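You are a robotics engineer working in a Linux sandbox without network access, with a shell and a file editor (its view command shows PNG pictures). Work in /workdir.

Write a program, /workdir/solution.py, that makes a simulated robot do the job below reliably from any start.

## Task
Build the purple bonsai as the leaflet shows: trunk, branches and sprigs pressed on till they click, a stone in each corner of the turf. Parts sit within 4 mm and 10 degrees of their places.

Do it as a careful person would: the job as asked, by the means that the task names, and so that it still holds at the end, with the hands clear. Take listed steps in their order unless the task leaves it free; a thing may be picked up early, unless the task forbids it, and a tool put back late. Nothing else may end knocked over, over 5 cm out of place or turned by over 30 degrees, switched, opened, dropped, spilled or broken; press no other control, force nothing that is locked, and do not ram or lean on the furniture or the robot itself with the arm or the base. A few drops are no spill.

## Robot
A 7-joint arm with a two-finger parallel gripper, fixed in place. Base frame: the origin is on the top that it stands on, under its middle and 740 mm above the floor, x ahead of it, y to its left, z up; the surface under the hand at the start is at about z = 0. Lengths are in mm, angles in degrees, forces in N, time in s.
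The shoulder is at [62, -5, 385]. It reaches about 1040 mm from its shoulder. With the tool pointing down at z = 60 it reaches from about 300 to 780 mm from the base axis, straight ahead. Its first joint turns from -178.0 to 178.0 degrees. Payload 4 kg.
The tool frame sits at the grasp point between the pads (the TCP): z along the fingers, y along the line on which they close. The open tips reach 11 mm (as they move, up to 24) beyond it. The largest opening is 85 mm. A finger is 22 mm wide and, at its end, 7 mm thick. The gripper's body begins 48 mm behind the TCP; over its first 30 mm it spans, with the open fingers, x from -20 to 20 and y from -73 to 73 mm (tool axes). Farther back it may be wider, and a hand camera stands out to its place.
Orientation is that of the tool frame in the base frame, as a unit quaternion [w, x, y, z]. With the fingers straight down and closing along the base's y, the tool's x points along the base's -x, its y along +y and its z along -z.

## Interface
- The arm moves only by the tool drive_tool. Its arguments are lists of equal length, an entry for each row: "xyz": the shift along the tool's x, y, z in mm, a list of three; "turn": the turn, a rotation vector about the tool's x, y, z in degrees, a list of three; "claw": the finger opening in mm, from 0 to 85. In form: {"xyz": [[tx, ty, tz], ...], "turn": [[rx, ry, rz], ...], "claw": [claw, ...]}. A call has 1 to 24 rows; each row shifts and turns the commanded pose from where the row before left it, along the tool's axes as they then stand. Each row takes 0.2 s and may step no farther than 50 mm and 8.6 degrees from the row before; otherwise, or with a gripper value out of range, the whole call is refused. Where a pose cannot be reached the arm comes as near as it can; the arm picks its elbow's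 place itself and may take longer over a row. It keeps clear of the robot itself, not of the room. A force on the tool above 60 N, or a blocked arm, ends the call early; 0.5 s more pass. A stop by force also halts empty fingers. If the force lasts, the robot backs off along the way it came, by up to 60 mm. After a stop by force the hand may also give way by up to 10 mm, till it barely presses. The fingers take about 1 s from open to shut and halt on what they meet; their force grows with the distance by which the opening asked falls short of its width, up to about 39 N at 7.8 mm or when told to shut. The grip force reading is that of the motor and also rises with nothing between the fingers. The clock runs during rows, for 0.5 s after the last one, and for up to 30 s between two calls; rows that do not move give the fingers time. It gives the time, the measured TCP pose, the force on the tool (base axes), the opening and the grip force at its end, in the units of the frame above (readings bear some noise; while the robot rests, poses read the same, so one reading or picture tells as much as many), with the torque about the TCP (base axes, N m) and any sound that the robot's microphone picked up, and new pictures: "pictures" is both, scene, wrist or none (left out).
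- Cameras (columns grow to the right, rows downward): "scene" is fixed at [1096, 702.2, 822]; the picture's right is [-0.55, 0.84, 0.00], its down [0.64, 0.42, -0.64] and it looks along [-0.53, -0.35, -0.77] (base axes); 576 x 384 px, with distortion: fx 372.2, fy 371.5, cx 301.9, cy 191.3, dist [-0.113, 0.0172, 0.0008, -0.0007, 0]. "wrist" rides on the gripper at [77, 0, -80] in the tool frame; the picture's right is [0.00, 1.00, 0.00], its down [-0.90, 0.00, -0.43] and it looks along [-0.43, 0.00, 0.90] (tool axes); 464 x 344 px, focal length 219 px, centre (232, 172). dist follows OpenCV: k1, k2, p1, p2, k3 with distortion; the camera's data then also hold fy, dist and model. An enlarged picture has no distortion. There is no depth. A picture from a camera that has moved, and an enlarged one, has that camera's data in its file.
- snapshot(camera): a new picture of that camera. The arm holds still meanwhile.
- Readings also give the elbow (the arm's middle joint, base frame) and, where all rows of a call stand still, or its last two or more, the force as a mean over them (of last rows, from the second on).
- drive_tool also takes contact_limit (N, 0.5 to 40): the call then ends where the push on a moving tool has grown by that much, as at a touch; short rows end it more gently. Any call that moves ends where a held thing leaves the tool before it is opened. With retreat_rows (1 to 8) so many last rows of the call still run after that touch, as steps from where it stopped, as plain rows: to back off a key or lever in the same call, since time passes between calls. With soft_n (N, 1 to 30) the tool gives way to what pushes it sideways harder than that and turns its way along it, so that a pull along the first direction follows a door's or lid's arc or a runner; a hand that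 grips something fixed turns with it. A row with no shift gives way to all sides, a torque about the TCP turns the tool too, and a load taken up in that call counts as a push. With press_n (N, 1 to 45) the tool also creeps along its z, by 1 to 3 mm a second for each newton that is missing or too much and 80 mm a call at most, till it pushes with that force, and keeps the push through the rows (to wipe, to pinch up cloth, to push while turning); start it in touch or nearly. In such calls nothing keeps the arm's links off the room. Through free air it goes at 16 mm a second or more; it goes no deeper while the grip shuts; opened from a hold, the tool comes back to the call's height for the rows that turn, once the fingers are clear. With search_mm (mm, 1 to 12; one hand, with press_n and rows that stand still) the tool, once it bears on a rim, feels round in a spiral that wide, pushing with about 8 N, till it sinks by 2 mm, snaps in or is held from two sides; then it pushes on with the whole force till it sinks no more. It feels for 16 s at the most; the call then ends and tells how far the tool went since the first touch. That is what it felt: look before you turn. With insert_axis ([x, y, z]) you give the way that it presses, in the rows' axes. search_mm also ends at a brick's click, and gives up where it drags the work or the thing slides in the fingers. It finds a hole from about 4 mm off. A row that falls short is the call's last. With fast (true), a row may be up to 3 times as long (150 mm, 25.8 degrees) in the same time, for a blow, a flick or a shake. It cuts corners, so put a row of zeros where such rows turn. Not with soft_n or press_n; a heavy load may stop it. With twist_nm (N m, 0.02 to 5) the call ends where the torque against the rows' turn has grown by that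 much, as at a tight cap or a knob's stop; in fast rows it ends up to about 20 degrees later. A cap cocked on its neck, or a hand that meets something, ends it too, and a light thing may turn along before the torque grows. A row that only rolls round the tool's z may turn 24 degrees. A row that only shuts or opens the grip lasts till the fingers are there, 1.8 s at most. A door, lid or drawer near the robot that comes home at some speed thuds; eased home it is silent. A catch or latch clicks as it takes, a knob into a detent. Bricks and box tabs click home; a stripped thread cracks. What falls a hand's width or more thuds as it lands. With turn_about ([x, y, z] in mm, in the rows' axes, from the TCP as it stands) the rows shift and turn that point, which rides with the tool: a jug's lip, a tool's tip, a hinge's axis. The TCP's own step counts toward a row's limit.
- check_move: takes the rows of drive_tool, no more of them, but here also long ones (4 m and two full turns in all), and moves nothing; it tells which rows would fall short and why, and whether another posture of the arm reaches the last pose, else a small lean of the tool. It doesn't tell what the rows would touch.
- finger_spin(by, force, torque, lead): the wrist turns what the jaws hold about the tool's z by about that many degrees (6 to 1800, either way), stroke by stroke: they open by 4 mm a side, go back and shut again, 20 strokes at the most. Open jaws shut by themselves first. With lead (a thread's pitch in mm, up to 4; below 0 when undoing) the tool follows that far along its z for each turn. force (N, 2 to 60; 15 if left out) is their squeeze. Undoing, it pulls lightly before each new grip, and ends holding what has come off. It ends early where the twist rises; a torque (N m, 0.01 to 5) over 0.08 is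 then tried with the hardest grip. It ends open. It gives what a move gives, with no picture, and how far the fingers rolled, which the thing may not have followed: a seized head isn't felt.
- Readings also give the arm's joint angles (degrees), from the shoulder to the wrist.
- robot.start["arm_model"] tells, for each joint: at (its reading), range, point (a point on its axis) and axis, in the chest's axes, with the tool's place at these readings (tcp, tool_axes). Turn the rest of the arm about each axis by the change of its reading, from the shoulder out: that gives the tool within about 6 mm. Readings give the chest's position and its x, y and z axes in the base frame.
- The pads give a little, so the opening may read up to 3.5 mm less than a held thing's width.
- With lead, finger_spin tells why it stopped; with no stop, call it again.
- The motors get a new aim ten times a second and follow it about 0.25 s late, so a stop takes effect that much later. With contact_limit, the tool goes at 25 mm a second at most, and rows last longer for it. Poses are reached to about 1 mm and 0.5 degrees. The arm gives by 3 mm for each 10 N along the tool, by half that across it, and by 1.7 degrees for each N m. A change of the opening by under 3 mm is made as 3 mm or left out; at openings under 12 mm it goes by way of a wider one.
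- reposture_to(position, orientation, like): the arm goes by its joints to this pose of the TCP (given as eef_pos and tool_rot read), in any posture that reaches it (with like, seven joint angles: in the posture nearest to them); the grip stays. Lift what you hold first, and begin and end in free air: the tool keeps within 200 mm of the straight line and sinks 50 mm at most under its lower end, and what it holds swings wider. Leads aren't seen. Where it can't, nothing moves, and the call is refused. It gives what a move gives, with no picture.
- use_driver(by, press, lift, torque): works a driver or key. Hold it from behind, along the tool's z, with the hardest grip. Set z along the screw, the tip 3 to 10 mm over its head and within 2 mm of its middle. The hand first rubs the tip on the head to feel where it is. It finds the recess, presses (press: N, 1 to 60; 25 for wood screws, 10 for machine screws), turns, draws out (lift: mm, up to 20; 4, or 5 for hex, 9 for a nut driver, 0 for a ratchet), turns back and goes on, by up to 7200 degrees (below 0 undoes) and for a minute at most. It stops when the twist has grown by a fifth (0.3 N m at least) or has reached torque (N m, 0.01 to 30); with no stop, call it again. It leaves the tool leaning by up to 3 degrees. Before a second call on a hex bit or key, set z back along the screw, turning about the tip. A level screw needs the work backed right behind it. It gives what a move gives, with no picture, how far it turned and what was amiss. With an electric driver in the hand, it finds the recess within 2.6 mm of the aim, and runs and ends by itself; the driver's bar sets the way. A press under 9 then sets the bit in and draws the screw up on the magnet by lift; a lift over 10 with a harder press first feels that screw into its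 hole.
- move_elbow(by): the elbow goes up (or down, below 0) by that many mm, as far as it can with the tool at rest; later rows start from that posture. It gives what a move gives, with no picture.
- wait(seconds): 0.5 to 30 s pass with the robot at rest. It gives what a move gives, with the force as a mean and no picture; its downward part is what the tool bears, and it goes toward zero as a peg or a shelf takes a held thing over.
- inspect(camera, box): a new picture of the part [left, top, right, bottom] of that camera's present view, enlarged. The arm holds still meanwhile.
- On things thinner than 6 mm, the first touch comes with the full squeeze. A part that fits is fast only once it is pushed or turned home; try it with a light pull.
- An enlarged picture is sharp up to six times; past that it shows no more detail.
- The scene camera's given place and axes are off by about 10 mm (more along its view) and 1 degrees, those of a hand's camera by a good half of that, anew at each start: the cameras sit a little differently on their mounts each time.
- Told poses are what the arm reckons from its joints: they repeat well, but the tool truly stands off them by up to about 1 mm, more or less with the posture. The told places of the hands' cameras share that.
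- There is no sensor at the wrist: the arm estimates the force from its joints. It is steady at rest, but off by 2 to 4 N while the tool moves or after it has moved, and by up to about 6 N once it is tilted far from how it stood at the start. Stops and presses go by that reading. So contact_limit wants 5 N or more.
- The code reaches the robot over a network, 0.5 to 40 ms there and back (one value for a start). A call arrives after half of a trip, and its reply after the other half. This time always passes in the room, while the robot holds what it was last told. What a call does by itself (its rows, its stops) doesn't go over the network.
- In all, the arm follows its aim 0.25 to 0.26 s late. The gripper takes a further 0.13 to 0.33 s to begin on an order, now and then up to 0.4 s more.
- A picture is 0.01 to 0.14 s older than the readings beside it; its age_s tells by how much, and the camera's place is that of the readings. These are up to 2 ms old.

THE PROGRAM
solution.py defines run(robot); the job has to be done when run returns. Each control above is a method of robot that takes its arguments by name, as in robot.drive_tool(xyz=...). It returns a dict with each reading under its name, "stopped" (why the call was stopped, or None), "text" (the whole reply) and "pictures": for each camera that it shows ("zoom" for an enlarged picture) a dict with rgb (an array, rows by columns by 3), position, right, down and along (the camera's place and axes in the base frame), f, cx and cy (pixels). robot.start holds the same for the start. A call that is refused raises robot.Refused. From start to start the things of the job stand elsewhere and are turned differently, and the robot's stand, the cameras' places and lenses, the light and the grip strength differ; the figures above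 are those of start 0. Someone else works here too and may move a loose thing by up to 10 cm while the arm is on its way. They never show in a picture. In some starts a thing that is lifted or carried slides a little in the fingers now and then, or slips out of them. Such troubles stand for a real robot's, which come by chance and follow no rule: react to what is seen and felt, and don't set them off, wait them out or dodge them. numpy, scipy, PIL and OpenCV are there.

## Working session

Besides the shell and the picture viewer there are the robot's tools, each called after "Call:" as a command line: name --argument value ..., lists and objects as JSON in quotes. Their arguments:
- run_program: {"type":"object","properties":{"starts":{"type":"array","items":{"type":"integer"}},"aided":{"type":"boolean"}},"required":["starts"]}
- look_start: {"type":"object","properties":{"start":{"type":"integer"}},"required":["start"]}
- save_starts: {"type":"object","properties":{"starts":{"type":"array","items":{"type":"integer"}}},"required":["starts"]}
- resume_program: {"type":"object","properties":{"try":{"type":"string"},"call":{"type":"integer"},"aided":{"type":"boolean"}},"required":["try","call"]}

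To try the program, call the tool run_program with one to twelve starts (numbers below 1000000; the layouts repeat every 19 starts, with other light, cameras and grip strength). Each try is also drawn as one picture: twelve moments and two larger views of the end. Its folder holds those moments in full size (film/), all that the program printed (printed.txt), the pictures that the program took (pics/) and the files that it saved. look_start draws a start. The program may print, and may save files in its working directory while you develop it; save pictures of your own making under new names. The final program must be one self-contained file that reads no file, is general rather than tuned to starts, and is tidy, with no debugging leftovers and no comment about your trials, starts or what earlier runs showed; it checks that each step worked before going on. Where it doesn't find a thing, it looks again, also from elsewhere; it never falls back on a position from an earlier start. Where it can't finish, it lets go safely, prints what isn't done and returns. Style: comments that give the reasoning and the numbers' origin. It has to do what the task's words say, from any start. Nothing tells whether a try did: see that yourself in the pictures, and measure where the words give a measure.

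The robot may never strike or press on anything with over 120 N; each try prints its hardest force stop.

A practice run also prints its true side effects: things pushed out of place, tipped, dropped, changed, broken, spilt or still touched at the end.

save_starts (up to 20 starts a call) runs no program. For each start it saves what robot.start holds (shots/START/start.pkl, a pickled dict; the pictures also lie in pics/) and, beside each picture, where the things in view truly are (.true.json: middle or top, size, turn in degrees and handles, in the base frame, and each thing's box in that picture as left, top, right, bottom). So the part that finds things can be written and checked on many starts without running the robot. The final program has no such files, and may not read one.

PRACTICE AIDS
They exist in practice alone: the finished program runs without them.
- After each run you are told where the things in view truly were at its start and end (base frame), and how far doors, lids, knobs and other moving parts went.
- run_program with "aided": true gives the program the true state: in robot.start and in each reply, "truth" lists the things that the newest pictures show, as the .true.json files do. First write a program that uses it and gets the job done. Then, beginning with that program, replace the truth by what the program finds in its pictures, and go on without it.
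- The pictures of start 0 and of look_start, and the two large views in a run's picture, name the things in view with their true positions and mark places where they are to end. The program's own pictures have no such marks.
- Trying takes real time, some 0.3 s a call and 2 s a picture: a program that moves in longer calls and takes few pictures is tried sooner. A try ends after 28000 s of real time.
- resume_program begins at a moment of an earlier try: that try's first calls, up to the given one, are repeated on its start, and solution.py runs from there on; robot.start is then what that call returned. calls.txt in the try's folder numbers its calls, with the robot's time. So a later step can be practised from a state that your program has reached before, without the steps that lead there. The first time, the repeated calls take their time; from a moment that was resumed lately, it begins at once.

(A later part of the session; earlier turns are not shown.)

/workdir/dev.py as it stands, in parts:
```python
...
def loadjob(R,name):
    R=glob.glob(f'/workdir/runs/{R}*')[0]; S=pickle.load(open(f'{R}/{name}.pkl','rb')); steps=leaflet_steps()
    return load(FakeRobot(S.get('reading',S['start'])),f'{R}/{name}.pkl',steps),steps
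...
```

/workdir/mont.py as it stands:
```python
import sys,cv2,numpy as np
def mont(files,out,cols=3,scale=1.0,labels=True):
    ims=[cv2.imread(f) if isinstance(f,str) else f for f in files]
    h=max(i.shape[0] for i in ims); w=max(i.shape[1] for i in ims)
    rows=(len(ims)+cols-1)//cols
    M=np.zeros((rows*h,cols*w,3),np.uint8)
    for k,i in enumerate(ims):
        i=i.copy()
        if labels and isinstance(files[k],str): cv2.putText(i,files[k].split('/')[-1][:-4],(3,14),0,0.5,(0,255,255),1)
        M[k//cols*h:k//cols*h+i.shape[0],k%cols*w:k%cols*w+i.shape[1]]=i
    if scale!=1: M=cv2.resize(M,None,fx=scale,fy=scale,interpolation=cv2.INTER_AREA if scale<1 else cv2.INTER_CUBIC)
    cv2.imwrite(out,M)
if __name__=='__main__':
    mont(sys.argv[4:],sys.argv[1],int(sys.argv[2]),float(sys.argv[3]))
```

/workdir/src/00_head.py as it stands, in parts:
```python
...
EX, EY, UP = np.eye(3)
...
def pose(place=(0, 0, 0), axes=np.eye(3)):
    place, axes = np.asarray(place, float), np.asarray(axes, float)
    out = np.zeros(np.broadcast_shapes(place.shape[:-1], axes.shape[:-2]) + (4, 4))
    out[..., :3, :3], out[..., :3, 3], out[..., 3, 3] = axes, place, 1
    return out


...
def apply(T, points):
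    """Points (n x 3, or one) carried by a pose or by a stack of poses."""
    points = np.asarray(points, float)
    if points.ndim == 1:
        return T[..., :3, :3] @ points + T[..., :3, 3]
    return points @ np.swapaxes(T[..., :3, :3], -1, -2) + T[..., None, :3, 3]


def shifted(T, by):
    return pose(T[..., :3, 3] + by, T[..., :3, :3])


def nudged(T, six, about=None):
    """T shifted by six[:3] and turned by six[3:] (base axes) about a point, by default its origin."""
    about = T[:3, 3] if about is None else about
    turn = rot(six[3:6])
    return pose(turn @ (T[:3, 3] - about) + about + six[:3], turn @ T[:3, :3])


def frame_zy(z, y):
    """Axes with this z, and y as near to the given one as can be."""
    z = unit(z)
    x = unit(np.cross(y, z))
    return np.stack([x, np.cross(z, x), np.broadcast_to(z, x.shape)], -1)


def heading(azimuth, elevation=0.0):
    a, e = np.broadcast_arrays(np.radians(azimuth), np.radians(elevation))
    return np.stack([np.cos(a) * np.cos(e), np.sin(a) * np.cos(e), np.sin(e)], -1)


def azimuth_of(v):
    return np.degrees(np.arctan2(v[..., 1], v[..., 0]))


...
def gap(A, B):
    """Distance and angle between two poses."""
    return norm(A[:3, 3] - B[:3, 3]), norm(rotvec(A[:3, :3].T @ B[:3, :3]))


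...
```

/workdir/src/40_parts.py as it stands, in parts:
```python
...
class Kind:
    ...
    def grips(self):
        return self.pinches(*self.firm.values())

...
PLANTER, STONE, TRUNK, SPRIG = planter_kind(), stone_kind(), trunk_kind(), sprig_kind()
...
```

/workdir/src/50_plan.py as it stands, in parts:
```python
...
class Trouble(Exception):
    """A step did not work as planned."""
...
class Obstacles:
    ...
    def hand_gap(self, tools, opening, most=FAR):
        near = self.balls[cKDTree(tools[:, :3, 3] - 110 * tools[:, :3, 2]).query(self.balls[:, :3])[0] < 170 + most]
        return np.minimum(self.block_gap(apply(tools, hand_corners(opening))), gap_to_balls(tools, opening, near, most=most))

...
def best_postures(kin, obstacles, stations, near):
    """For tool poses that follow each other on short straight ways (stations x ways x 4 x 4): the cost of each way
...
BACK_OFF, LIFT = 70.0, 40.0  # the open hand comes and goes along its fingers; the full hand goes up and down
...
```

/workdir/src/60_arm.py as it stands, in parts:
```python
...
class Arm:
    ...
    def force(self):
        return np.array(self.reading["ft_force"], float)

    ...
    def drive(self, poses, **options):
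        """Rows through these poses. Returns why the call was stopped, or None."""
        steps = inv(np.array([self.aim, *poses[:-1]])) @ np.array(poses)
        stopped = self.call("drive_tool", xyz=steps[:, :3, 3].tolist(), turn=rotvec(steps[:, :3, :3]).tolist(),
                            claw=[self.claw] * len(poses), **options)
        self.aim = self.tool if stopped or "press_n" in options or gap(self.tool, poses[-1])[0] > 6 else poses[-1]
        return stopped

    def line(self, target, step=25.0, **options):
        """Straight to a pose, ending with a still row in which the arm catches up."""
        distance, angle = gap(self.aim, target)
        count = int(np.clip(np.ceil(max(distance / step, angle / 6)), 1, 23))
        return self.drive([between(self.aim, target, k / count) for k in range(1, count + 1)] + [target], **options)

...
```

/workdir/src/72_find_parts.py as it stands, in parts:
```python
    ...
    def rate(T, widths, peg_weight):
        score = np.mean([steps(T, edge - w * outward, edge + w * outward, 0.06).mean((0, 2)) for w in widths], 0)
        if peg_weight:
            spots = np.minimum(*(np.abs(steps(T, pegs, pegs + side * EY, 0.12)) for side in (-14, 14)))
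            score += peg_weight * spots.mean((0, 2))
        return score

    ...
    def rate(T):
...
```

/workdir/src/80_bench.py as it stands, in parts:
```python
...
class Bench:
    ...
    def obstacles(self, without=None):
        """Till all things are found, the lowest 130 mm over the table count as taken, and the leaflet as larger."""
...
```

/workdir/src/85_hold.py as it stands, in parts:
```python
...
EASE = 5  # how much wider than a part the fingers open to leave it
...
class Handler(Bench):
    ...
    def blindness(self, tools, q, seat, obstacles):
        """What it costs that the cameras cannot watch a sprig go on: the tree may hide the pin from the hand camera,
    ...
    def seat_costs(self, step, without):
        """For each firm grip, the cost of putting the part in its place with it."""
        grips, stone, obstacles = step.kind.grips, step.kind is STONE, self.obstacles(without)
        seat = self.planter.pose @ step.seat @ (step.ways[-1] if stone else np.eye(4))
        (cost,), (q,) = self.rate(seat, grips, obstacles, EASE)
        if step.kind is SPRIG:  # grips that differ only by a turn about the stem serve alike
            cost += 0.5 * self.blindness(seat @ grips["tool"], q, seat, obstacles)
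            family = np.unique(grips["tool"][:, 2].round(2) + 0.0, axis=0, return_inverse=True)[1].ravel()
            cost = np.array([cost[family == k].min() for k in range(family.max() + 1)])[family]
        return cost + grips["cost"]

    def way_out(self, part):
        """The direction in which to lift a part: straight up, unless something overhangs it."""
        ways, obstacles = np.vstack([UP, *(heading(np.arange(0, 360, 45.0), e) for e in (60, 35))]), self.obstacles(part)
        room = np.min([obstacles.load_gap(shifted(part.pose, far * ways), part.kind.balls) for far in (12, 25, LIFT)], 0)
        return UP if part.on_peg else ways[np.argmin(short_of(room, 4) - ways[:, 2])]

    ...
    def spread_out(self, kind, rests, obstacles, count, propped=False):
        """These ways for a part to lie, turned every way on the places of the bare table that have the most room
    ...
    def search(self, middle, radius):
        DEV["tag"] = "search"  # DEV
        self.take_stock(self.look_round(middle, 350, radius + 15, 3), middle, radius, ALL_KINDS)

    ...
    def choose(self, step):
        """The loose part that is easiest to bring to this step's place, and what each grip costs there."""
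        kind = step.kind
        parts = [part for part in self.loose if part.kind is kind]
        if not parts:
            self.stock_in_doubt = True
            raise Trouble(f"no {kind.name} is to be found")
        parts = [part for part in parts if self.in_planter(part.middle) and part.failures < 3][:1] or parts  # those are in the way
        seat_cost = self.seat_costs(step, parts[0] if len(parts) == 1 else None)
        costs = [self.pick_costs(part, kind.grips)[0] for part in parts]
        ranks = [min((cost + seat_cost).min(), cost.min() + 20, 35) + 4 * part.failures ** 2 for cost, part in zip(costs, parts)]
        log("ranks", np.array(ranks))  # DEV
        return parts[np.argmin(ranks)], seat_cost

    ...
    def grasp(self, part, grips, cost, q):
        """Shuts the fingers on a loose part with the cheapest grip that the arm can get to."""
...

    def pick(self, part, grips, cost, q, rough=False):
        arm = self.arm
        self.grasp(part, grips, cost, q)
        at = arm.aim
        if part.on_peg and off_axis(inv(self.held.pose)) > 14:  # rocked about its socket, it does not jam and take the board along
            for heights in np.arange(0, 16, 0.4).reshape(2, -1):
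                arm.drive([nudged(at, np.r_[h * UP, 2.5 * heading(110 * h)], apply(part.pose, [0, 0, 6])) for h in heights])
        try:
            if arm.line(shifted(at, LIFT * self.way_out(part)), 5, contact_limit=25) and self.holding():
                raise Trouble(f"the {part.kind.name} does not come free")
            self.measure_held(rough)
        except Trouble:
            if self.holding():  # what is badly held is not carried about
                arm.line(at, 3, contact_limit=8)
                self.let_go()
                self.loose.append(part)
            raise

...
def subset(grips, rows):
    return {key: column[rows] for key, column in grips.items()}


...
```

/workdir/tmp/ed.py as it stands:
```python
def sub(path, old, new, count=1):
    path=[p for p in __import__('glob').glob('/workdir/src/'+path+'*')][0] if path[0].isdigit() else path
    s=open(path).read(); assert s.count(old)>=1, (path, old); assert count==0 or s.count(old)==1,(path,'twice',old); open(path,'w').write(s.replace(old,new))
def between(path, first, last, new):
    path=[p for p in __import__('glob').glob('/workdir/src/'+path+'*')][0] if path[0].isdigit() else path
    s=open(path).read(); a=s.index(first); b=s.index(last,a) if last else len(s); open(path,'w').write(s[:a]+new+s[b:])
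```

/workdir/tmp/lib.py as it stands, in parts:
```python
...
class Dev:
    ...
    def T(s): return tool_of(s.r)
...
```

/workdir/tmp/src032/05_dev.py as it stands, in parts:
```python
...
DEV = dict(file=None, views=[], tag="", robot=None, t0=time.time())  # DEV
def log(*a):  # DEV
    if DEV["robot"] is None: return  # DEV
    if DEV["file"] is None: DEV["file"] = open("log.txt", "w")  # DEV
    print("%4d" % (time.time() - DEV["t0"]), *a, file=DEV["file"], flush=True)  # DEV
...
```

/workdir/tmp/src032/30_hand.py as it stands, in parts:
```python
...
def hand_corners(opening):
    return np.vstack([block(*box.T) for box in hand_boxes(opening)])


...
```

```bash
cd /workdir && cat > tmp/t30.py <<'EOF'
from dev import *
import sys
job,steps=loadjob('037_start70','done13')
step=steps[14]
g=step.kind.grips; T=g['tool']
ob=job.obstacles()
seat=job.planter.pose@step.seat
np.set_printoptions(linewidth=250,precision=0,suppress=True)
for zz in (-0.87,-0.71,-0.5,-0.26):
    r=np.nonzero((np.abs(T[:,2,2]-zz)<0.02)&(T[:,2,0]<0))[0]
    r=r[T[r,2,3]>T[r,2,3].mean()]
    tools=seat@T[r]
    az=azimuth_of(-tools[:,:3,2]); o=np.argsort(az); tools=tools[o]
    print('lean',zz); print('az   ',az[o])
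    print('gap0 ',ob.hand_gap(tools,42,8)); print('gap47',ob.hand_gap(tools,47,8)); print('back ',ob.hand_gap(tools@pose([0,0,-45]),47,8))
    print('up   ',ob.hand_gap(shifted(tools,40*UP),42,8))
    print('post ',best_postures(job.kin,ob,[tools,tools@pose([0,0,-70]),shifted(tools,40*UP)],job.arm.joints)[0])
# picks at lean 15 from the table
kind=SPRIG
rests,risk=job.spread_out(kind,kind.rests,ob,35)
lying = pose(rests[:, :3, 3], frame_zy(rests[:, :3, 2], np.cross(UP, rests[:, :3, 2])))
print(len(rests), np.unique(rests[:,2,2].round(2)))
for zz in (-0.97,-0.87,-0.71):
    r=np.nonzero((np.abs(T[:,2,2]-zz)<0.02)&(np.abs(T[:,1,1])>0.99))[0]
    c=job.rate(lying,subset(g,r),ob,kind.spare)[0]
    print(zz,np.isfinite(c).sum(0),c.min(0))
    tools=(lying[:,None]@T[r]).reshape(-1,4,4)
    print('  over table',(apply(tools,hand_corners(56))[...,2].min(1).reshape(len(lying),-1).max(0)))
print(job.kin.ranges if hasattr(job.kin,'ranges') else '')
EOF
python tmp/t30.py; cat src/30_hand.py
```

```text
lean -0.87
az    [-178. -163. -148. -133. -118. -103.  -88.  -73.  -59.  -44.  -29.  -14.    1.   16.   31.   46.   62.   77.   92.  107.  122.  137.  152.  167.]
gap0  [-9. -9. -9. -9. -9. -9. -9. -9. -5.  1.  6.  8.  8.  8.  6.  7.  8.  8.  5.  0. -5. -9. -9. -9.]
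gap47 [-9. -9. -9. -9. -9. -9. -9. -9. -8.  1.  4.  8.  8.  8.  6.  7.  8.  8.  5.  0. -8. -9. -9. -9.]
back  [-1.  2.  8.  2. -1. -5.  0.  7.  8.  8.  8.  8.  8.  8.  8.  8.  8.  8.  8.  8.  8.  7.  0. -5.]
up    [8. 8. 8. 8. 8. 4. 5. 7. 8. 8. 8. 8. 8. 8. 8. 8. 8. 8. 8. 8. 8. 7. 5. 4.]
post  [ 1.  1.  1.  1.  1.  1.  1.  1. inf inf inf inf inf inf inf inf inf inf inf  0.  0.  0.  0.  1.]
lean -0.71
az    [-178. -163. -148. -133. -118. -103.  -88.  -73.  -58.  -44.  -29.  -14.    1.   16.   31.   47.   62.   77.   92.  107.  122.  137.  152.  167.]
gap0  [-9. -9. -9. -9. -9. -9. -9. -9.  0.  6.  5.  8.  8.  7.  3.  1.  4.  8.  5. -9. -9. -9. -9. -9.]
gap47 [-9. -9. -9. -9. -9. -9. -9. -9.  0.  4.  4.  8.  8.  6.  2.  1.  4.  8.  5. -9. -9. -9. -9. -9.]
back  [-9. -9.  1. -9. -9. -9.  0.  8.  8.  8.  8.  8.  8.  8.  8.  8.  8.  8.  8. -1. -5. -2.  0. -9.]
up    [-2. -9. -9.  0.  0. -1.  2.  6.  8.  8.  8.  8.  8.  8.  8.  8.  8.  8.  8.  7.  8.  3. -2. -1.]
post  [ 1.  1.  1.  1.  1.  1.  2.  1. inf inf inf inf inf inf inf inf inf inf inf  0.  0.  0.  0.  1.]
lean -0.5
az    [-178. -163. -148. -133. -118. -103.  -88.  -73.  -58.  -43.  -28.  -13.    2.   17.   32.   47.   62.   77.   92.  107.  122.  137.  152.  167.]
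gap0  [-9. -9. -9. -9. -9. -9. -9. -6.  6.  5.  4.  1.  1.  0. -4. -8. -5. -1.  1. -9. -9. -9. -9. -9.]
gap47 [-9. -9. -9. -9. -9. -9. -9. -6.  6.  3.  2.  2.  1. -1. -4. -8. -5.  0.  1. -9. -9. -9. -9. -9.]
back  [-9. -9. -9. -9. -9. -9.  1.  8.  8.  8.  8.  8.  8.  8.  8.  1.  2.  7.  8. -2. -9. -9. -9. -9.]
up    [-9. -9. -9. -9. -9. -8. -6.  0.  8.  8.  8.  8.  8.  8.  8.  8.  8.  8.  5. -6. -3. -8. -9. -9.]
post  [ 1.  2.  1.  1. inf inf inf inf inf inf inf inf inf inf inf inf inf inf inf  2.  0.  0.  0.  1.]
lean -0.26
az    [-178. -163. -148. -133. -118. -103.  -88.  -73.  -58.  -43.  -28.  -13.    2.   17.   32.   47.   62.   77.   92.  107.  122.  137.  152.  167.]
gap0  [-9. -9. -9. -9. -9. -9. -9. -2.  5.  4. -3. -7. -9. -7. -9. -9. -9. -9. -9. -9. -9. -9. -9. -9.]
gap47 [-9. -9. -9. -9. -9. -9. -9. -4.  3.  1. -3. -7. -8. -7. -9. -9. -9. -9. -9. -9. -9. -9. -9. -9.]
back  [ -9.  -9.  -9.  -9.  -9. -12. -13. -14.   1.   8.   8.   1.   0.   1.   1.  -6.  -9.  -6.  -1.  -7.  -9.  -9.  -9.  -9.]
up    [-9. -9. -9. -9. -9. -9. -9. -2.  8.  8.  8.  8.  8.  8.  8.  8.  8.  8.  5. -9. -9. -9. -9. -9.]
post  [ 1. inf  2. inf inf inf inf inf inf inf inf inf inf inf inf inf inf inf inf inf  0.  0.  0.  1.]
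1662 [0.]
-0.97 [0 0 0 0 0 0 0 0] [inf inf inf inf inf inf inf inf]
  over table [  -9. -112.  -11. -111.  -84.  -53.  -82.  -55.]
-0.87 [168   0 168   0   0   0   0   0] [ 1. inf  1. inf inf inf inf inf]
  over table [   9. -146.    6. -143. -144.  -22. -141.  -25.]
-0.71 [318   0 318   0   0 246   0 222] [ 1. inf  1. inf inf  0. inf  1.]
  over table [  14. -197.    6. -188. -197.   14. -188.    6.]

# ---------------------------------------------------------------- the gripper

def tip_depth(opening):
    """How far the fingertips reach beyond the TCP: they ride on 57 mm links, from 11 mm when open to 24 when shut."""
    return np.sqrt(57.15 ** 2 - (opening / 2 - 5.5) ** 2) - 32.55


@lru_cache(None)
def hand_boxes(opening):
    """The hand as boxes (low corner, high corner) in the tool frame, measured in pictures of it. Pads come first."""
    h, t = opening / 2, tip_depth(opening)
    finger = [[(-11, h, t - 38), (11, h + 6.5, t)],  # pad
              [(-8, h + 6.5, t - 38), (8, h + 12.7, t - 8)],  # the finger behind it
              [(-19.5, h, t - 56), (19.5, h + 17, t - 38)],  # inner knuckle
              [(-14, h + 17, t - 56), (14, h + 33, t - 39)],  # outer knuckle
              [(-20, h, -95), (20, max(h + 33, 66), t - 56)]]  # linkage
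    boxes = []
    for low, high in finger:
        boxes += [[low, high], [(low[0], -high[1], low[2]), (high[0], -low[1], high[2])]]
    boxes += [[(-20, -43, -95), (20, 43, -48)],  # palm
              [(-32, -40, -100), (32, 40, -62)],  # housing
              [(-38, -38, -250), (38, 38, -92)],  # wrist
              [(-57, -19, -122), (-36, 19, -80)],  # box on the wrist's back
              [(36, -20, -125), (101, 20, -74)],  # hand camera and its bracket
              [(30, -47, -178), (82, 47, -125)]]  # the arm's own camera housing
    return np.array(boxes, float)


@lru_cache(None)
def hand_corners(opening):
    return np.vstack([block(*box.T) for box in hand_boxes(opening)])


def hand_body(opening):
    """The fingers and the palm as the hand camera sees them: they hide a little more than their boxes."""
    solids = [block(*zip(low - 1, high + 1)) for low, high in hand_boxes(round(opening))[:8]]
    solids.append(block((-20, 26), (-85, 85), (-56, -46)))
    return screen_of(solids, held=True)


def robot_body(kin, q, opening):
    """The whole robot as the scene camera sees it, with room for that camera's own error."""
    tool, points, _ = kin.chain(q)
    ball = np.vstack([drum(0, 0, -45, 45, 40, count=8), ring([0, 0, 0], 60, 8)])
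    joints = [[60, 0, 140], points[1], points[3], points[5], tool[:3, 3] - 220 * tool[:3, 2]]
    solids = [np.vstack([ball + a, ball + b]) for a, b in zip(joints, joints[1:])]
    solids += [apply(tool, block(*zip(low - 0.5, high + 0.5))) for low, high in hand_boxes(round(opening))]
    solids += [block((-97, 123), (-135, 220), (50, 104)), drum(-55, 175, 100, 600, 35, count=8)]
    return screen_of(solids)


def gap_to_balls(tools, opening, balls, boxes=slice(None), most=40.0):
    """For each tool pose, the least distance (up to `most`) from the hand's boxes to the balls (x, y, z, radius)."""
    gaps = np.full(len(tools), most)
    low, high = hand_boxes(opening)[boxes].astype(np.float32).transpose(1, 0, 2)
    for first in range(0, len(tools), 256):
        some = tools[first:first + 256]
        local = apply(inv(some), balls[:, :3]).astype(np.float32)
        roomy = (most + balls[:, 3:]).astype(np.float32)
        which, ball = np.nonzero(np.all((local > low.min(0) - roomy) & (local < high.max(0) + roomy), -1))
        points, least = local[which, ball], np.full(len(which), np.inf, np.float32)
        for a, b in zip(low, high):
            outside = np.maximum(np.maximum(a - points, points - b), 0)
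            least = np.minimum(least, np.einsum("nk,nk->n", outside, outside))
        np.minimum.at(gaps, first + which, np.sqrt(least) - balls[ball, 3])
    return gaps
```

```bash
cd /workdir && sed -n 114,134p dev.py; python - <<'EOF'
import glob,re
d={}
for f in sorted(glob.glob('/workdir/runs/*/bench.pkl')):
    m=re.search(r'(\d+)_start(\d+)',f); 
    if int(m.group(1))>=30: d[int(m.group(2))%19]=m.group(0)
print(sorted(d.items()))
EOF
cat > tmp/t31.py <<'EOF'
from dev import *
import glob,re,itertools,time
d={}
for f in sorted(glob.glob('/workdir/runs/*/bench.pkl')):
    m=re.search(r'(\d+)_start(\d+)',f)
    if int(m.group(1))>=30: d[int(m.group(2))%19]=m.group(0)
seen=[]
for lay,R in sorted(d.items()):
    job,steps=loadjob(R,'bench'); job.loose=[]
    P=job.planter.pose
    if any(gap(P,Q)[0]<4 and gap(P,Q)[1]<2 and gap(job.leaflet,L)[0]<8 for Q,L in seen): print(lay,'same'); continue
    seen.append((P,job.leaflet))
    T=SPRIG.grips['tool']; rows=np.nonzero((T[:,2,2]>-0.75)|((T[:,2,2]>-0.9)&(T[:,2,0]<0)))[0]; G=subset(SPRIG.grips,rows)
    def cost(step,built):
        job.built=built
        c=job.rate(P@step.seat,G,job.obstacles(),EASE)[0][0]+G['cost']
        return c.min(), np.isfinite(c).sum()
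    t=time.time()
    out=[cost(s,steps[:k]) for k,s in enumerate(steps) if s.kind is SPRIG]
    print(lay,R,P[:2,3].round(),round(azimuth_of(P[:3,0])),' '.join('%.1f/%d'%o for o in out),'%.1fs'%(time.time()-t),flush=True)
EOF
python tmp/t31.py
```

```text
def resumed(R):
    """views of a (possibly resumed) run: the last len(views) pictures"""
    R=glob.glob(f'/workdir/runs/{R}*')[0]; M=pickle.load(open(R+'/views.pkl','rb'))
    F=sorted([f for f in glob.glob(R+'/pics/*.png') if int(os.path.basename(f).split('_')[0])>0],key=lambda f:int(os.path.basename(f).split('_')[0]))
    class L(dict):
        def __missing__(s,k):
            m=M[k-1]
            for f in F[max(k-1+len(F)-len(M)-3,0):]:
                rgb=cv2.imread(f)[...,::-1]
                if int(rgb.sum())==m['sum']: break
            else: raise KeyError(k)
            if 'gains' not in m and R in GAINS: m['gains']=GAINS[R][m['tool'] is None]
            p=dict(m,rgb=rgb)
            if m['tool'] is None: v=View(p,robot_body(KIN,m['q'],m['opening']),m['arm_tool']); v.pose=m['pose']
            else: v=View(p,hand_body(m['opening']),m['tool'],inv(m['tool'])@m['pose'])
            v.tag=m['tag']; v.number=k; v.meta=m; v.file=f; s[k]=v; return v
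    V=L(); V.tags=[m['tag'] for m in M]; return V
exec(open('/workdir/exp/state.py').read(),globals())
def loadjob(R,name):
    R=glob.glob(f'/workdir/runs/{R}*')[0]; S=pickle.load(open(f'{R}/{name}.pkl','rb')); steps=leaflet_steps()
    return load(FakeRobot(S.get('reading',S['start'])),f'{R}/{name}.pkl',steps),steps
[(0, '030_start0'), (1, '030_start1'), (2, '030_start2'), (3, '032_start22'), (4, '037_start61'), (5, '030_start5'), (6, '034_start25'), (7, '033_start45'), (8, '034_start46'), (9, '032_start28'), (10, '037_start67'), (11, '034_start49'), (12, '032_start31'), (13, '037_start70'), (14, '034_start52'), (15, '037_start53'), (16, '037_start73'), (17, '032_start36'), (18, '037_start56')]
0 030_start0 [519. 240.] 180 0.6/114 0.7/75 0.9/112 0.6/145 0.5/49 0.6/26 1.5/3 0.6/161 1.2/33 0.9/31 1.1s
1 030_start1 [526. 234.] -179 0.5/107 0.6/69 0.7/102 0.5/143 0.5/45 0.5/28 1.4/2 0.6/158 1.0/33 0.8/31 1.0s
2 030_start2 [526. 241.] -178 0.5/115 0.6/75 0.6/114 0.6/145 0.6/47 0.6/28 1.5/2 0.6/165 0.9/32 0.7/31 1.0s
3 032_start22 [ 577. -220.] -137 0.5/136 0.6/116 0.8/78 0.6/210 0.5/113 1.1/66 0.6/24 0.6/75 0.7/64 0.8/32 1.0s
4 037_start61 [520. 240.] 180 0.5/114 0.6/75 0.6/112 0.6/145 0.6/49 0.6/26 1.4/3 0.5/161 0.9/33 0.6/31 1.0s
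5 030_start5 [ 536. -229.] 119 0.7/108 0.7/70 0.7/108 0.6/134 0.6/39 0.7/18 3.2/1 0.7/167 0.9/32 0.8/35 1.0s
6 034_start25 [ 538. -198.] 135 0.6/108 0.6/79 0.7/108 0.5/150 0.5/49 0.5/32 0.8/2 0.5/169 1.0/33 0.7/27 1.0s
7 033_start45 [527. 197.] -179 0.5/110 0.6/82 0.8/102 0.5/154 0.5/51 0.5/36 1.0/4 0.6/161 1.0/33 0.8/27 1.0s
8 034_start46 [527. 237.] 176 0.5/119 0.6/77 0.6/110 0.6/141 0.5/46 0.6/24 2.1/3 0.6/157 0.9/29 0.7/31 1.0s
9 032_start28 [426. 260.] -99 0.6/161 0.6/119 1.0/65 0.5/183 0.6/108 0.9/68 0.7/26 0.6/77 0.7/61 0.9/29 1.0s
10 037_start67 [520. 140.] 180 0.6/111 0.6/89 0.9/100 0.6/162 0.5/63 0.5/46 1.0/8 0.6/153 0.9/45 0.9/25 1.0s
11 034_start49 [489. 189.] -126 0.5/110 0.5/117 1.0/67 0.5/193 0.6/85 1.0/80 0.7/22 0.5/75 0.7/73 0.9/19 1.0s
12 032_start31 [520. 240.] -180 0.6/112 0.6/75 0.9/106 0.6/145 0.5/49 0.6/26 1.5/2 0.6/155 1.2/33 0.9/31 1.0s
13 037_start70 [566. 217.] -178 0.5/106 0.5/69 0.6/102 0.6/143 0.5/32 0.6/24 inf/0 0.6/163 0.9/40 0.6/33 1.0s
14 034_start52 [520. 240.] 180 0.5/114 0.6/75 0.7/110 0.5/145 0.5/49 0.5/26 1.5/3 0.5/161 1.0/33 0.8/31 1.0s
15 037_start53 [521. 240.] -180 0.5/113 0.6/75 0.6/110 0.6/145 0.6/47 0.6/26 1.4/2 0.5/161 0.9/33 0.7/31 1.0s
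16 037_start73 [520. 240.] 180 0.5/112 0.6/71 0.7/104 0.5/145 0.5/47 0.6/26 1.5/3 0.6/159 1.0/33 0.8/31 1.0s
17 032_start36 [562. 201.] 92 0.5/190 0.6/68 0.8/46 0.5/86 0.7/28 0.7/20 0.7/18 0.5/107 0.5/22 0.7/12 1.0s
18 037_start56 [272. 495.] -59 0.5/126 0.5/103 0.7/67 0.5/131 1.0/73 1.1/39 1.0/22 0.5/73 0.5/39 0.7/24 1.0s
```

```bash
cd /workdir && cat > tmp/t31.py <<'EOF'
from dev import *
import glob,re,itertools,time,functools
d={}
for f in sorted(glob.glob('/workdir/runs/*/bench.pkl')):
    m=re.search(r'(\d+)_start(\d+)',f)
    if int(m.group(1))>=30: d[int(m.group(2))%19]=m.group(0)
for lay,R in sorted(d.items()):
    if lay in (1,2,4,12,14,15,16): continue
    job,steps=loadjob(R,'bench'); job.loose=[]
    P=job.planter.pose
    T=SPRIG.grips['tool']; rows=np.nonzero((T[:,2,2]>-0.9)&(T[:,2,0]<0))[0]; G=subset(SPRIG.grips,rows)
    print(lay,end=' ')
    for a,b in ((8,12),(12,15),(15,18)):
        @functools.lru_cache(None)
        def cost(k,before):
            job.built=steps[:a]+[steps[j] for j in before]; ob=job.obstacles(); seat=P@steps[k].seat
            (c,),(q,)=job.rate(seat,G,ob,EASE); c=c+G['cost']+0.5*job.blindness(seat@G['tool'],q,seat,ob)
            return np.exp(-c).sum()
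        res=[(min(v),p,v) for p in itertools.permutations(range(a,b)) for v in [[cost(k,frozenset(p[:i])) for i,k in enumerate(p)]]]
        best=max(res,key=lambda r:-sum(1/(x+0.01) for x in r[2]))
        print('|',np.round(res[0][2],1),'->',[k-a for k in best[1]],np.round(best[2],1),end=' ')
    print(flush=True)
EOF
python tmp/t31.py
```

```text
0 | [11.9  5.3  6.6 13.7] -> [0, 1, 2, 3] [11.9  5.3  6.6 13.7] | [6.3 2.  0. ] -> [0, 2, 1] [6.3 0.1 1.4] | [13.9  2.2  1.5] -> [2, 1, 0] [8.8 9.5 1.9] 
3 | [18.  12.3  9.1 23.9] -> [0, 1, 2, 3] [18.  12.3  9.1 23.9] | [15.1  6.1  1.2] -> [2, 0, 1] [ 8.9 10.6  6.1] | [10.5  4.   2.4] -> [2, 0, 1] [8.5 4.9 3.1] 
5 | [10.2  4.5  5.7 11.8] -> [1, 0, 2, 3] [12.4  4.3  5.7 11.8] | [5.7 1.8 0. ] -> [0, 1, 2] [5.7 1.8 0. ] | [12.6  1.6  1.5] -> [2, 1, 0] [6.9 6.4 2.3] 
6 | [10.3  4.9  5.2 13.5] -> [0, 1, 2, 3] [10.3  4.9  5.2 13.5] | [5.6 2.4 0.1] -> [0, 2, 1] [5.6 0.3 2.1] | [12.8  2.2  1.4] -> [2, 1, 0] [7.5 9.7 1.6] 
7 | [ 9.9  4.3  4.5 11.2] -> [0, 1, 2, 3] [ 9.9  4.3  4.5 11.2] | [5.6 2.6 0.1] -> [0, 2, 1] [5.6 0.2 2.1] | [11.   1.3  0.9] -> [2, 0, 1] [5.5 5.8 1. ] 
8 | [14.6  6.2  8.8 17.2] -> [0, 1, 2, 3] [14.6  6.2  8.8 17.2] | [6.9 2.2 0. ] -> [0, 2, 1] [6.9 0.1 1.4] | [17.6  2.5  2.3] -> [2, 1, 0] [11.8 11.9  2.8] 
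9 | [24.2 15.5  6.2 24.8] -> [0, 2, 1, 3] [24.2 10.3 10.6 24.8] | [17.4  6.3  2.5] -> [2, 0, 1] [11.  11.2  6. ] | [12.6  5.   2.5] -> [1, 0, 2] [10.5  6.1  2.5] 
10 | [12.   6.5  5.2 13.9] -> [0, 1, 2, 3] [12.   6.5  5.2 13.9] | [7.9 3.1 0.2] -> [0, 2, 1] [7.9 0.7 2.5] | [12.1  2.2  0.8] -> [2, 0, 1] [5.7 5.7 1.6] 
11 | [15.4 12.1  5.1 22.5] -> [0, 2, 1, 3] [15.4  8.9  6.5 22.5] | [12.2  9.2  1.4] -> [2, 0, 1] [5.6 6.  9. ] | [11.1  6.1  2.3] -> [0, 2, 1] [11.1  2.6  5. ] 
13 | [13.7  6.5  8.7 18.5] -> [0, 1, 2, 3] [13.7  6.5  8.7 18.5] | [4.5 1.9 0. ] -> [0, 1, 2] [4.5 1.9 0. ] | [20.1  3.2  2.2] -> [2, 1, 0] [12.7 14.2  2.5] 
17 | [18.   4.4  2.5 10.2] -> [3, 1, 0, 2] [17.3 14.7 10.   2.5] | [3.2 1.4 1.4] -> [1, 0, 2] [4.6 1.8 1.4] | [14.1  1.2  0.8] -> [1, 0, 2] [ 6.4 10.8  0.8] 
18 | [11.9  6.7  3.9 12.7] -> [0, 1, 2, 3] [11.9  6.7  3.9 12.7] | [3.7 1.4 0.7] -> [2, 0, 1] [2.6 1.8 1.4] | [7.6 2.9 1.6] -> [1, 0, 2] [7.  3.8 1.6] 
```

```bash
cd /workdir/tmp && cat > e1.py <<'EOF'
from ed import *
sub('85', '''        (cost,), (q,) = self.rate(seat, grips, obstacles, EASE)
''', '''        (cost,), (q,) = self.rate(seat, grips, obstacles, EASE, -1.5 if step.kind is SPRIG else 1.2)  # at need, it may graze leaves
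''')
sub('85', '''        ranks = [min((cost + seat_cost).min(), cost.min() + 20, 35) + 4 * part.failures ** 2 for cost, part in zip(costs, parts)]
''', '''        # Only a sprig that stands can be taken from straight above, so those are kept for the pins that leave no other way.
        roomy = kind is SPRIG and seat_cost[kind.grips["tool"][:, 2, 2] > -0.9].min() < 3
        ranks = [min((cost + seat_cost).min(), cost.min() + 20, 35) + 4 * part.failures ** 2 + 22 * (roomy and part.on_peg)
                 for cost, part in zip(costs, parts)]
''')
between('85', '    def pick(self, part, grips, cost, q, rough=False):', '            if arm.line(shifted(at, LIFT * self.way_out(part)), 5', '''    def draw_off(self, part):
        """Rocked about its socket as it rises, a branch does not jam on its peg. If a part jams, the board's 5 to 6 N
        hang on the hand; else the force reading ends within 2 N of half its former offset."""
        arm = self.arm
        at, offset, rock = arm.aim, arm.force[2], 2.5 * (part.kind is not SPRIG or len(part.tried) > 1)
        for heights in np.arange(0, 16, 0.4 if rock else 2).reshape(2, -1):
            arm.drive([nudged(at, np.r_[h * UP, rock * heading(110 * h)], apply(part.pose, [0, 0, 6])) for h in heights])
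        arm.line(shifted(at, 20 * UP), 3)
        log("drawn off %.1f" % (arm.force[2] - offset / 2))  # DEV
        if arm.force[2] - offset / 2 < -3.7:
            raise Trouble(f"the {part.kind.name} takes the board along")

    def pick(self, part, grips, cost, q, rough=False):
        arm = self.arm
        self.grasp(part, grips, cost, q)
        at = arm.aim
        try:
            if part.on_peg:
                self.draw_off(part)
''')
EOF
python e1.py && cd .. && sed -n '/def draw_off/,/def holding/p' src/85_hold.py && python - <<'EOF'
# the same score for sprigs lifted off their board, from the logs so far
import re,glob,numpy as np
out=[]
for f in sorted(glob.glob('/workdir/runs/03*/log.txt')):
    L=open(f).read().splitlines()
    for i,l in enumerate(L):
        if re.match(r' *\d+ grip \d+ cost',l) and 'width 42' in l:
            seg=L[i:i+22]; t=[s for s in seg if ' truth ' in s]
            m=t and re.search(r'truth \[([^]]*)\].*tilt (\d+)',t[0])
            if not m or int(m.group(2))>3 or not 33<float(m.group(1).split(',')[2])<37: continue
            F=[(('25' in mm.group(2)),float(mm.group(4).split(',')[2])) for s in seg for mm in [re.search(r'(drive_tool|wait) (\{.*?\}) -> t\d+ \[([^]]*)\] F\[([^]]*)\]',s)] if mm]
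            k=[j for j,x in enumerate(F) if x[0]]
            if k: out.append(F[k[0]][1]-F[k[0]-1][1]/2)
print(len(out),np.sort(out).round(1))
EOF
```

```text
    def draw_off(self, part):
        """Rocked about its socket as it rises, a branch does not jam on its peg. If a part jams, the board's 5 to 6 N
        hang on the hand; else the force reading ends within 2 N of half its former offset."""
        arm = self.arm
        at, offset, rock = arm.aim, arm.force[2], 2.5 * (part.kind is not SPRIG or len(part.tried) > 1)
        for heights in np.arange(0, 16, 0.4 if rock else 2).reshape(2, -1):
            arm.drive([nudged(at, np.r_[h * UP, rock * heading(110 * h)], apply(part.pose, [0, 0, 6])) for h in heights])
        arm.line(shifted(at, 20 * UP), 3)
        log("drawn off %.1f" % (arm.force[2] - offset / 2))  # DEV
        if arm.force[2] - offset / 2 < -3.7:
            raise Trouble(f"the {part.kind.name} takes the board along")

    def pick(self, part, grips, cost, q, rough=False):
        arm = self.arm
        self.grasp(part, grips, cost, q)
        at = arm.aim
        try:
            if part.on_peg:
                self.draw_off(part)
            if arm.line(shifted(at, LIFT * self.way_out(part)), 5, contact_limit=25) and self.holding():
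                raise Trouble(f"the {part.kind.name} does not come free")
            self.measure_held(rough)
        except Trouble:
            if self.holding():  # what is badly held is not carried about
                arm.line(at, 3, contact_limit=8)
                self.let_go()
                self.loose.append(part)
            raise

    def holding(self):
1 [0.6]
```

```bash
cd /workdir && python - <<'EOF'
import re,glob,numpy as np
out=[]
for f in sorted(glob.glob('/workdir/runs/03*/log.txt')):
    L=open(f).read().splitlines()
    for i,l in enumerate(L):
        if re.match(r' *\d+ grip \d+ cost',l):
            seg=L[i:i+22]
            F=[(('25' in mm.group(2)),float(mm.group(4).split(',')[2]),float(mm.group(3).split(',')[2])) for s in seg for mm in [re.search(r'(drive_tool|wait) (\{.*?\}) -> t\d+ \[([^]]*)\] F\[([^]]*)\]',s)] if mm]
            k=[j for j,x in enumerate(F) if x[0]]
            if k: out.append((F[k[0]][1]-F[k[0]-1][1]/2,'width 42' in l and F[k[0]-1][2]>48))
o=np.array(out); print(len(o),np.sort(o[:,0])[:25].round(1)); u=o[o[:,1]>0,0]; print(len(u),np.sort(u).round(1))
EOF
grep -c "truth" runs/037_start73/log.txt; grep -E "stock" runs/037_start73/log.txt | head -1 | cut -c1-700
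```

```text
728 [-6.  -5.9 -5.7 -5.4 -5.4 -5.2 -4.9 -4.8 -4.7 -4.6 -4.5 -4.4 -4.4 -4.4
 -4.3 -4.2 -4.2 -4.2 -4.2 -4.2 -4.2 -4.2 -4.1 -4.  -4. ]
56 [-5.7 -4.4 -3.8 -3.6 -3.5 -3.5 -3.3 -3.2 -3.1 -2.8 -2.8 -2.6 -2.3 -2.2
 -2.2 -2.2 -2.2 -2.2 -2.2 -2.1 -2.  -2.  -2.  -2.  -1.9 -1.8 -1.8 -1.7
 -1.7 -1.7 -1.6 -1.5 -1.5 -1.5 -1.4 -1.4 -1.1 -1.1 -1.  -0.8 -0.8 -0.7
 -0.6 -0.5 -0.5 -0.4 -0.3 -0.2 -0.2 -0.2 -0.  -0.   0.1  0.6  0.8  2. ]
125
 134 stock [('sprig', 370, 281, 21, 90), ('sprig', 625, 404, 21, 90), ('sprig', 511, 425, 21, 90), ('sprig', 356, 201, 21, 90), ('sprig', 417, 401, 21, 90), ('sprig', 198, 323, 35, 90), ('sprig', 99, 412, 35, 90), ('sprig', 253, 473, 21, 90), ('sprig', 159, 153, 35, 90), ('sprig', 208, 206, 35, 90), ('stone', 612, 341, 10, 0), ('stone', 659, 97, 10, 0), ('stone', 347, 107, 10, 0), ('stone', 437, 69, 10, 0), ('forke', 717, 181, 37, 29), ('trunk', 839, 132, 38, 92), ('long ', 853, 308, 51, 4), ('short', 942, 410, 35, 6)] 18
```

```bash
cd /workdir && python - <<'EOF'
import re,glob
d={}
for f in sorted(glob.glob('/workdir/runs/03*/log.txt')):
    m=re.search(r'(\d+)_start(\d+)',f)
    for l in open(f):
        if ' stock ' in l and l.rstrip().endswith((' 18',' 17',' 19')):
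            d[int(m.group(2))%19]=sorted((int(a),int(b)) for a,b in re.findall(r"\('sprig', -?\d+, -?\d+, (\d+), (\d+)\)",l)); break
for k in sorted(d): print(k,d[k])
EOF
```

```text
0 [(21, 90), (21, 90), (21, 90), (21, 90), (21, 90), (21, 90), (21, 90), (21, 90), (35, 90), (41, 0)]
1 [(21, 90), (21, 90), (21, 90), (21, 90), (21, 90), (21, 90), (33, 180), (35, 90), (35, 90), (35, 90)]
2 [(21, 90), (21, 90), (21, 90), (21, 90), (21, 90), (21, 90), (21, 90), (21, 90), (35, 90), (35, 90)]
3 [(21, 90), (21, 90), (21, 90), (21, 90), (21, 90), (23, 38), (27, 0), (35, 90), (35, 90), (41, 0)]
4 [(21, 90), (21, 90), (21, 90), (21, 90), (21, 90), (21, 90), (21, 90), (35, 90), (35, 90), (35, 90)]
5 [(21, 90), (21, 90), (21, 90), (21, 90), (21, 90), (21, 90), (21, 90), (21, 90), (35, 90), (35, 90)]
6 [(21, 90), (21, 90), (21, 90), (21, 90), (21, 90), (21, 90), (21, 90), (21, 90), (35, 90), (35, 90)]
7 [(21, 90), (21, 90), (21, 90), (21, 90), (21, 90), (21, 90), (21, 90), (21, 90), (35, 90), (35, 90)]
8 [(21, 90), (21, 90), (21, 90), (21, 90), (21, 90), (21, 90), (21, 90), (21, 90), (21, 90), (35, 90)]
9 [(21, 90), (21, 90), (21, 90), (21, 90), (21, 90), (21, 90), (35, 90), (35, 90), (35, 90), (41, 0)]
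10 [(21, 90), (21, 90), (21, 90), (21, 90), (21, 90), (21, 90), (21, 90), (33, 180), (35, 90), (35, 90)]
11 [(21, 90), (21, 90), (21, 90), (21, 90), (21, 90), (21, 90), (21, 90), (21, 90), (33, 180), (35, 90)]
12 [(21, 90), (21, 90), (21, 90), (21, 90), (21, 90), (21, 90), (21, 90), (21, 90), (35, 90), (35, 90)]
13 [(21, 90), (21, 90), (21, 90), (21, 90), (21, 90), (21, 90), (35, 90), (35, 90), (35, 90), (35, 90)]
14 [(21, 90), (21, 90), (21, 90), (21, 90), (21, 90), (21, 90), (21, 90), (35, 90), (35, 90), (35, 90)]
15 [(21, 90), (21, 90), (21, 90), (21, 90), (21, 90), (21, 90), (35, 90), (35, 90), (35, 90), (35, 90)]
16 [(21, 90), (21, 90), (21, 90), (21, 90), (21, 90), (21, 90), (35, 90), (35, 90), (35, 90), (35, 90)]
17 []
18 [(21, 90), (21, 90), (21, 90), (21, 90), (21, 90), (21, 90), (35, 90), (35, 90), (35, 90), (35, 90)]
```

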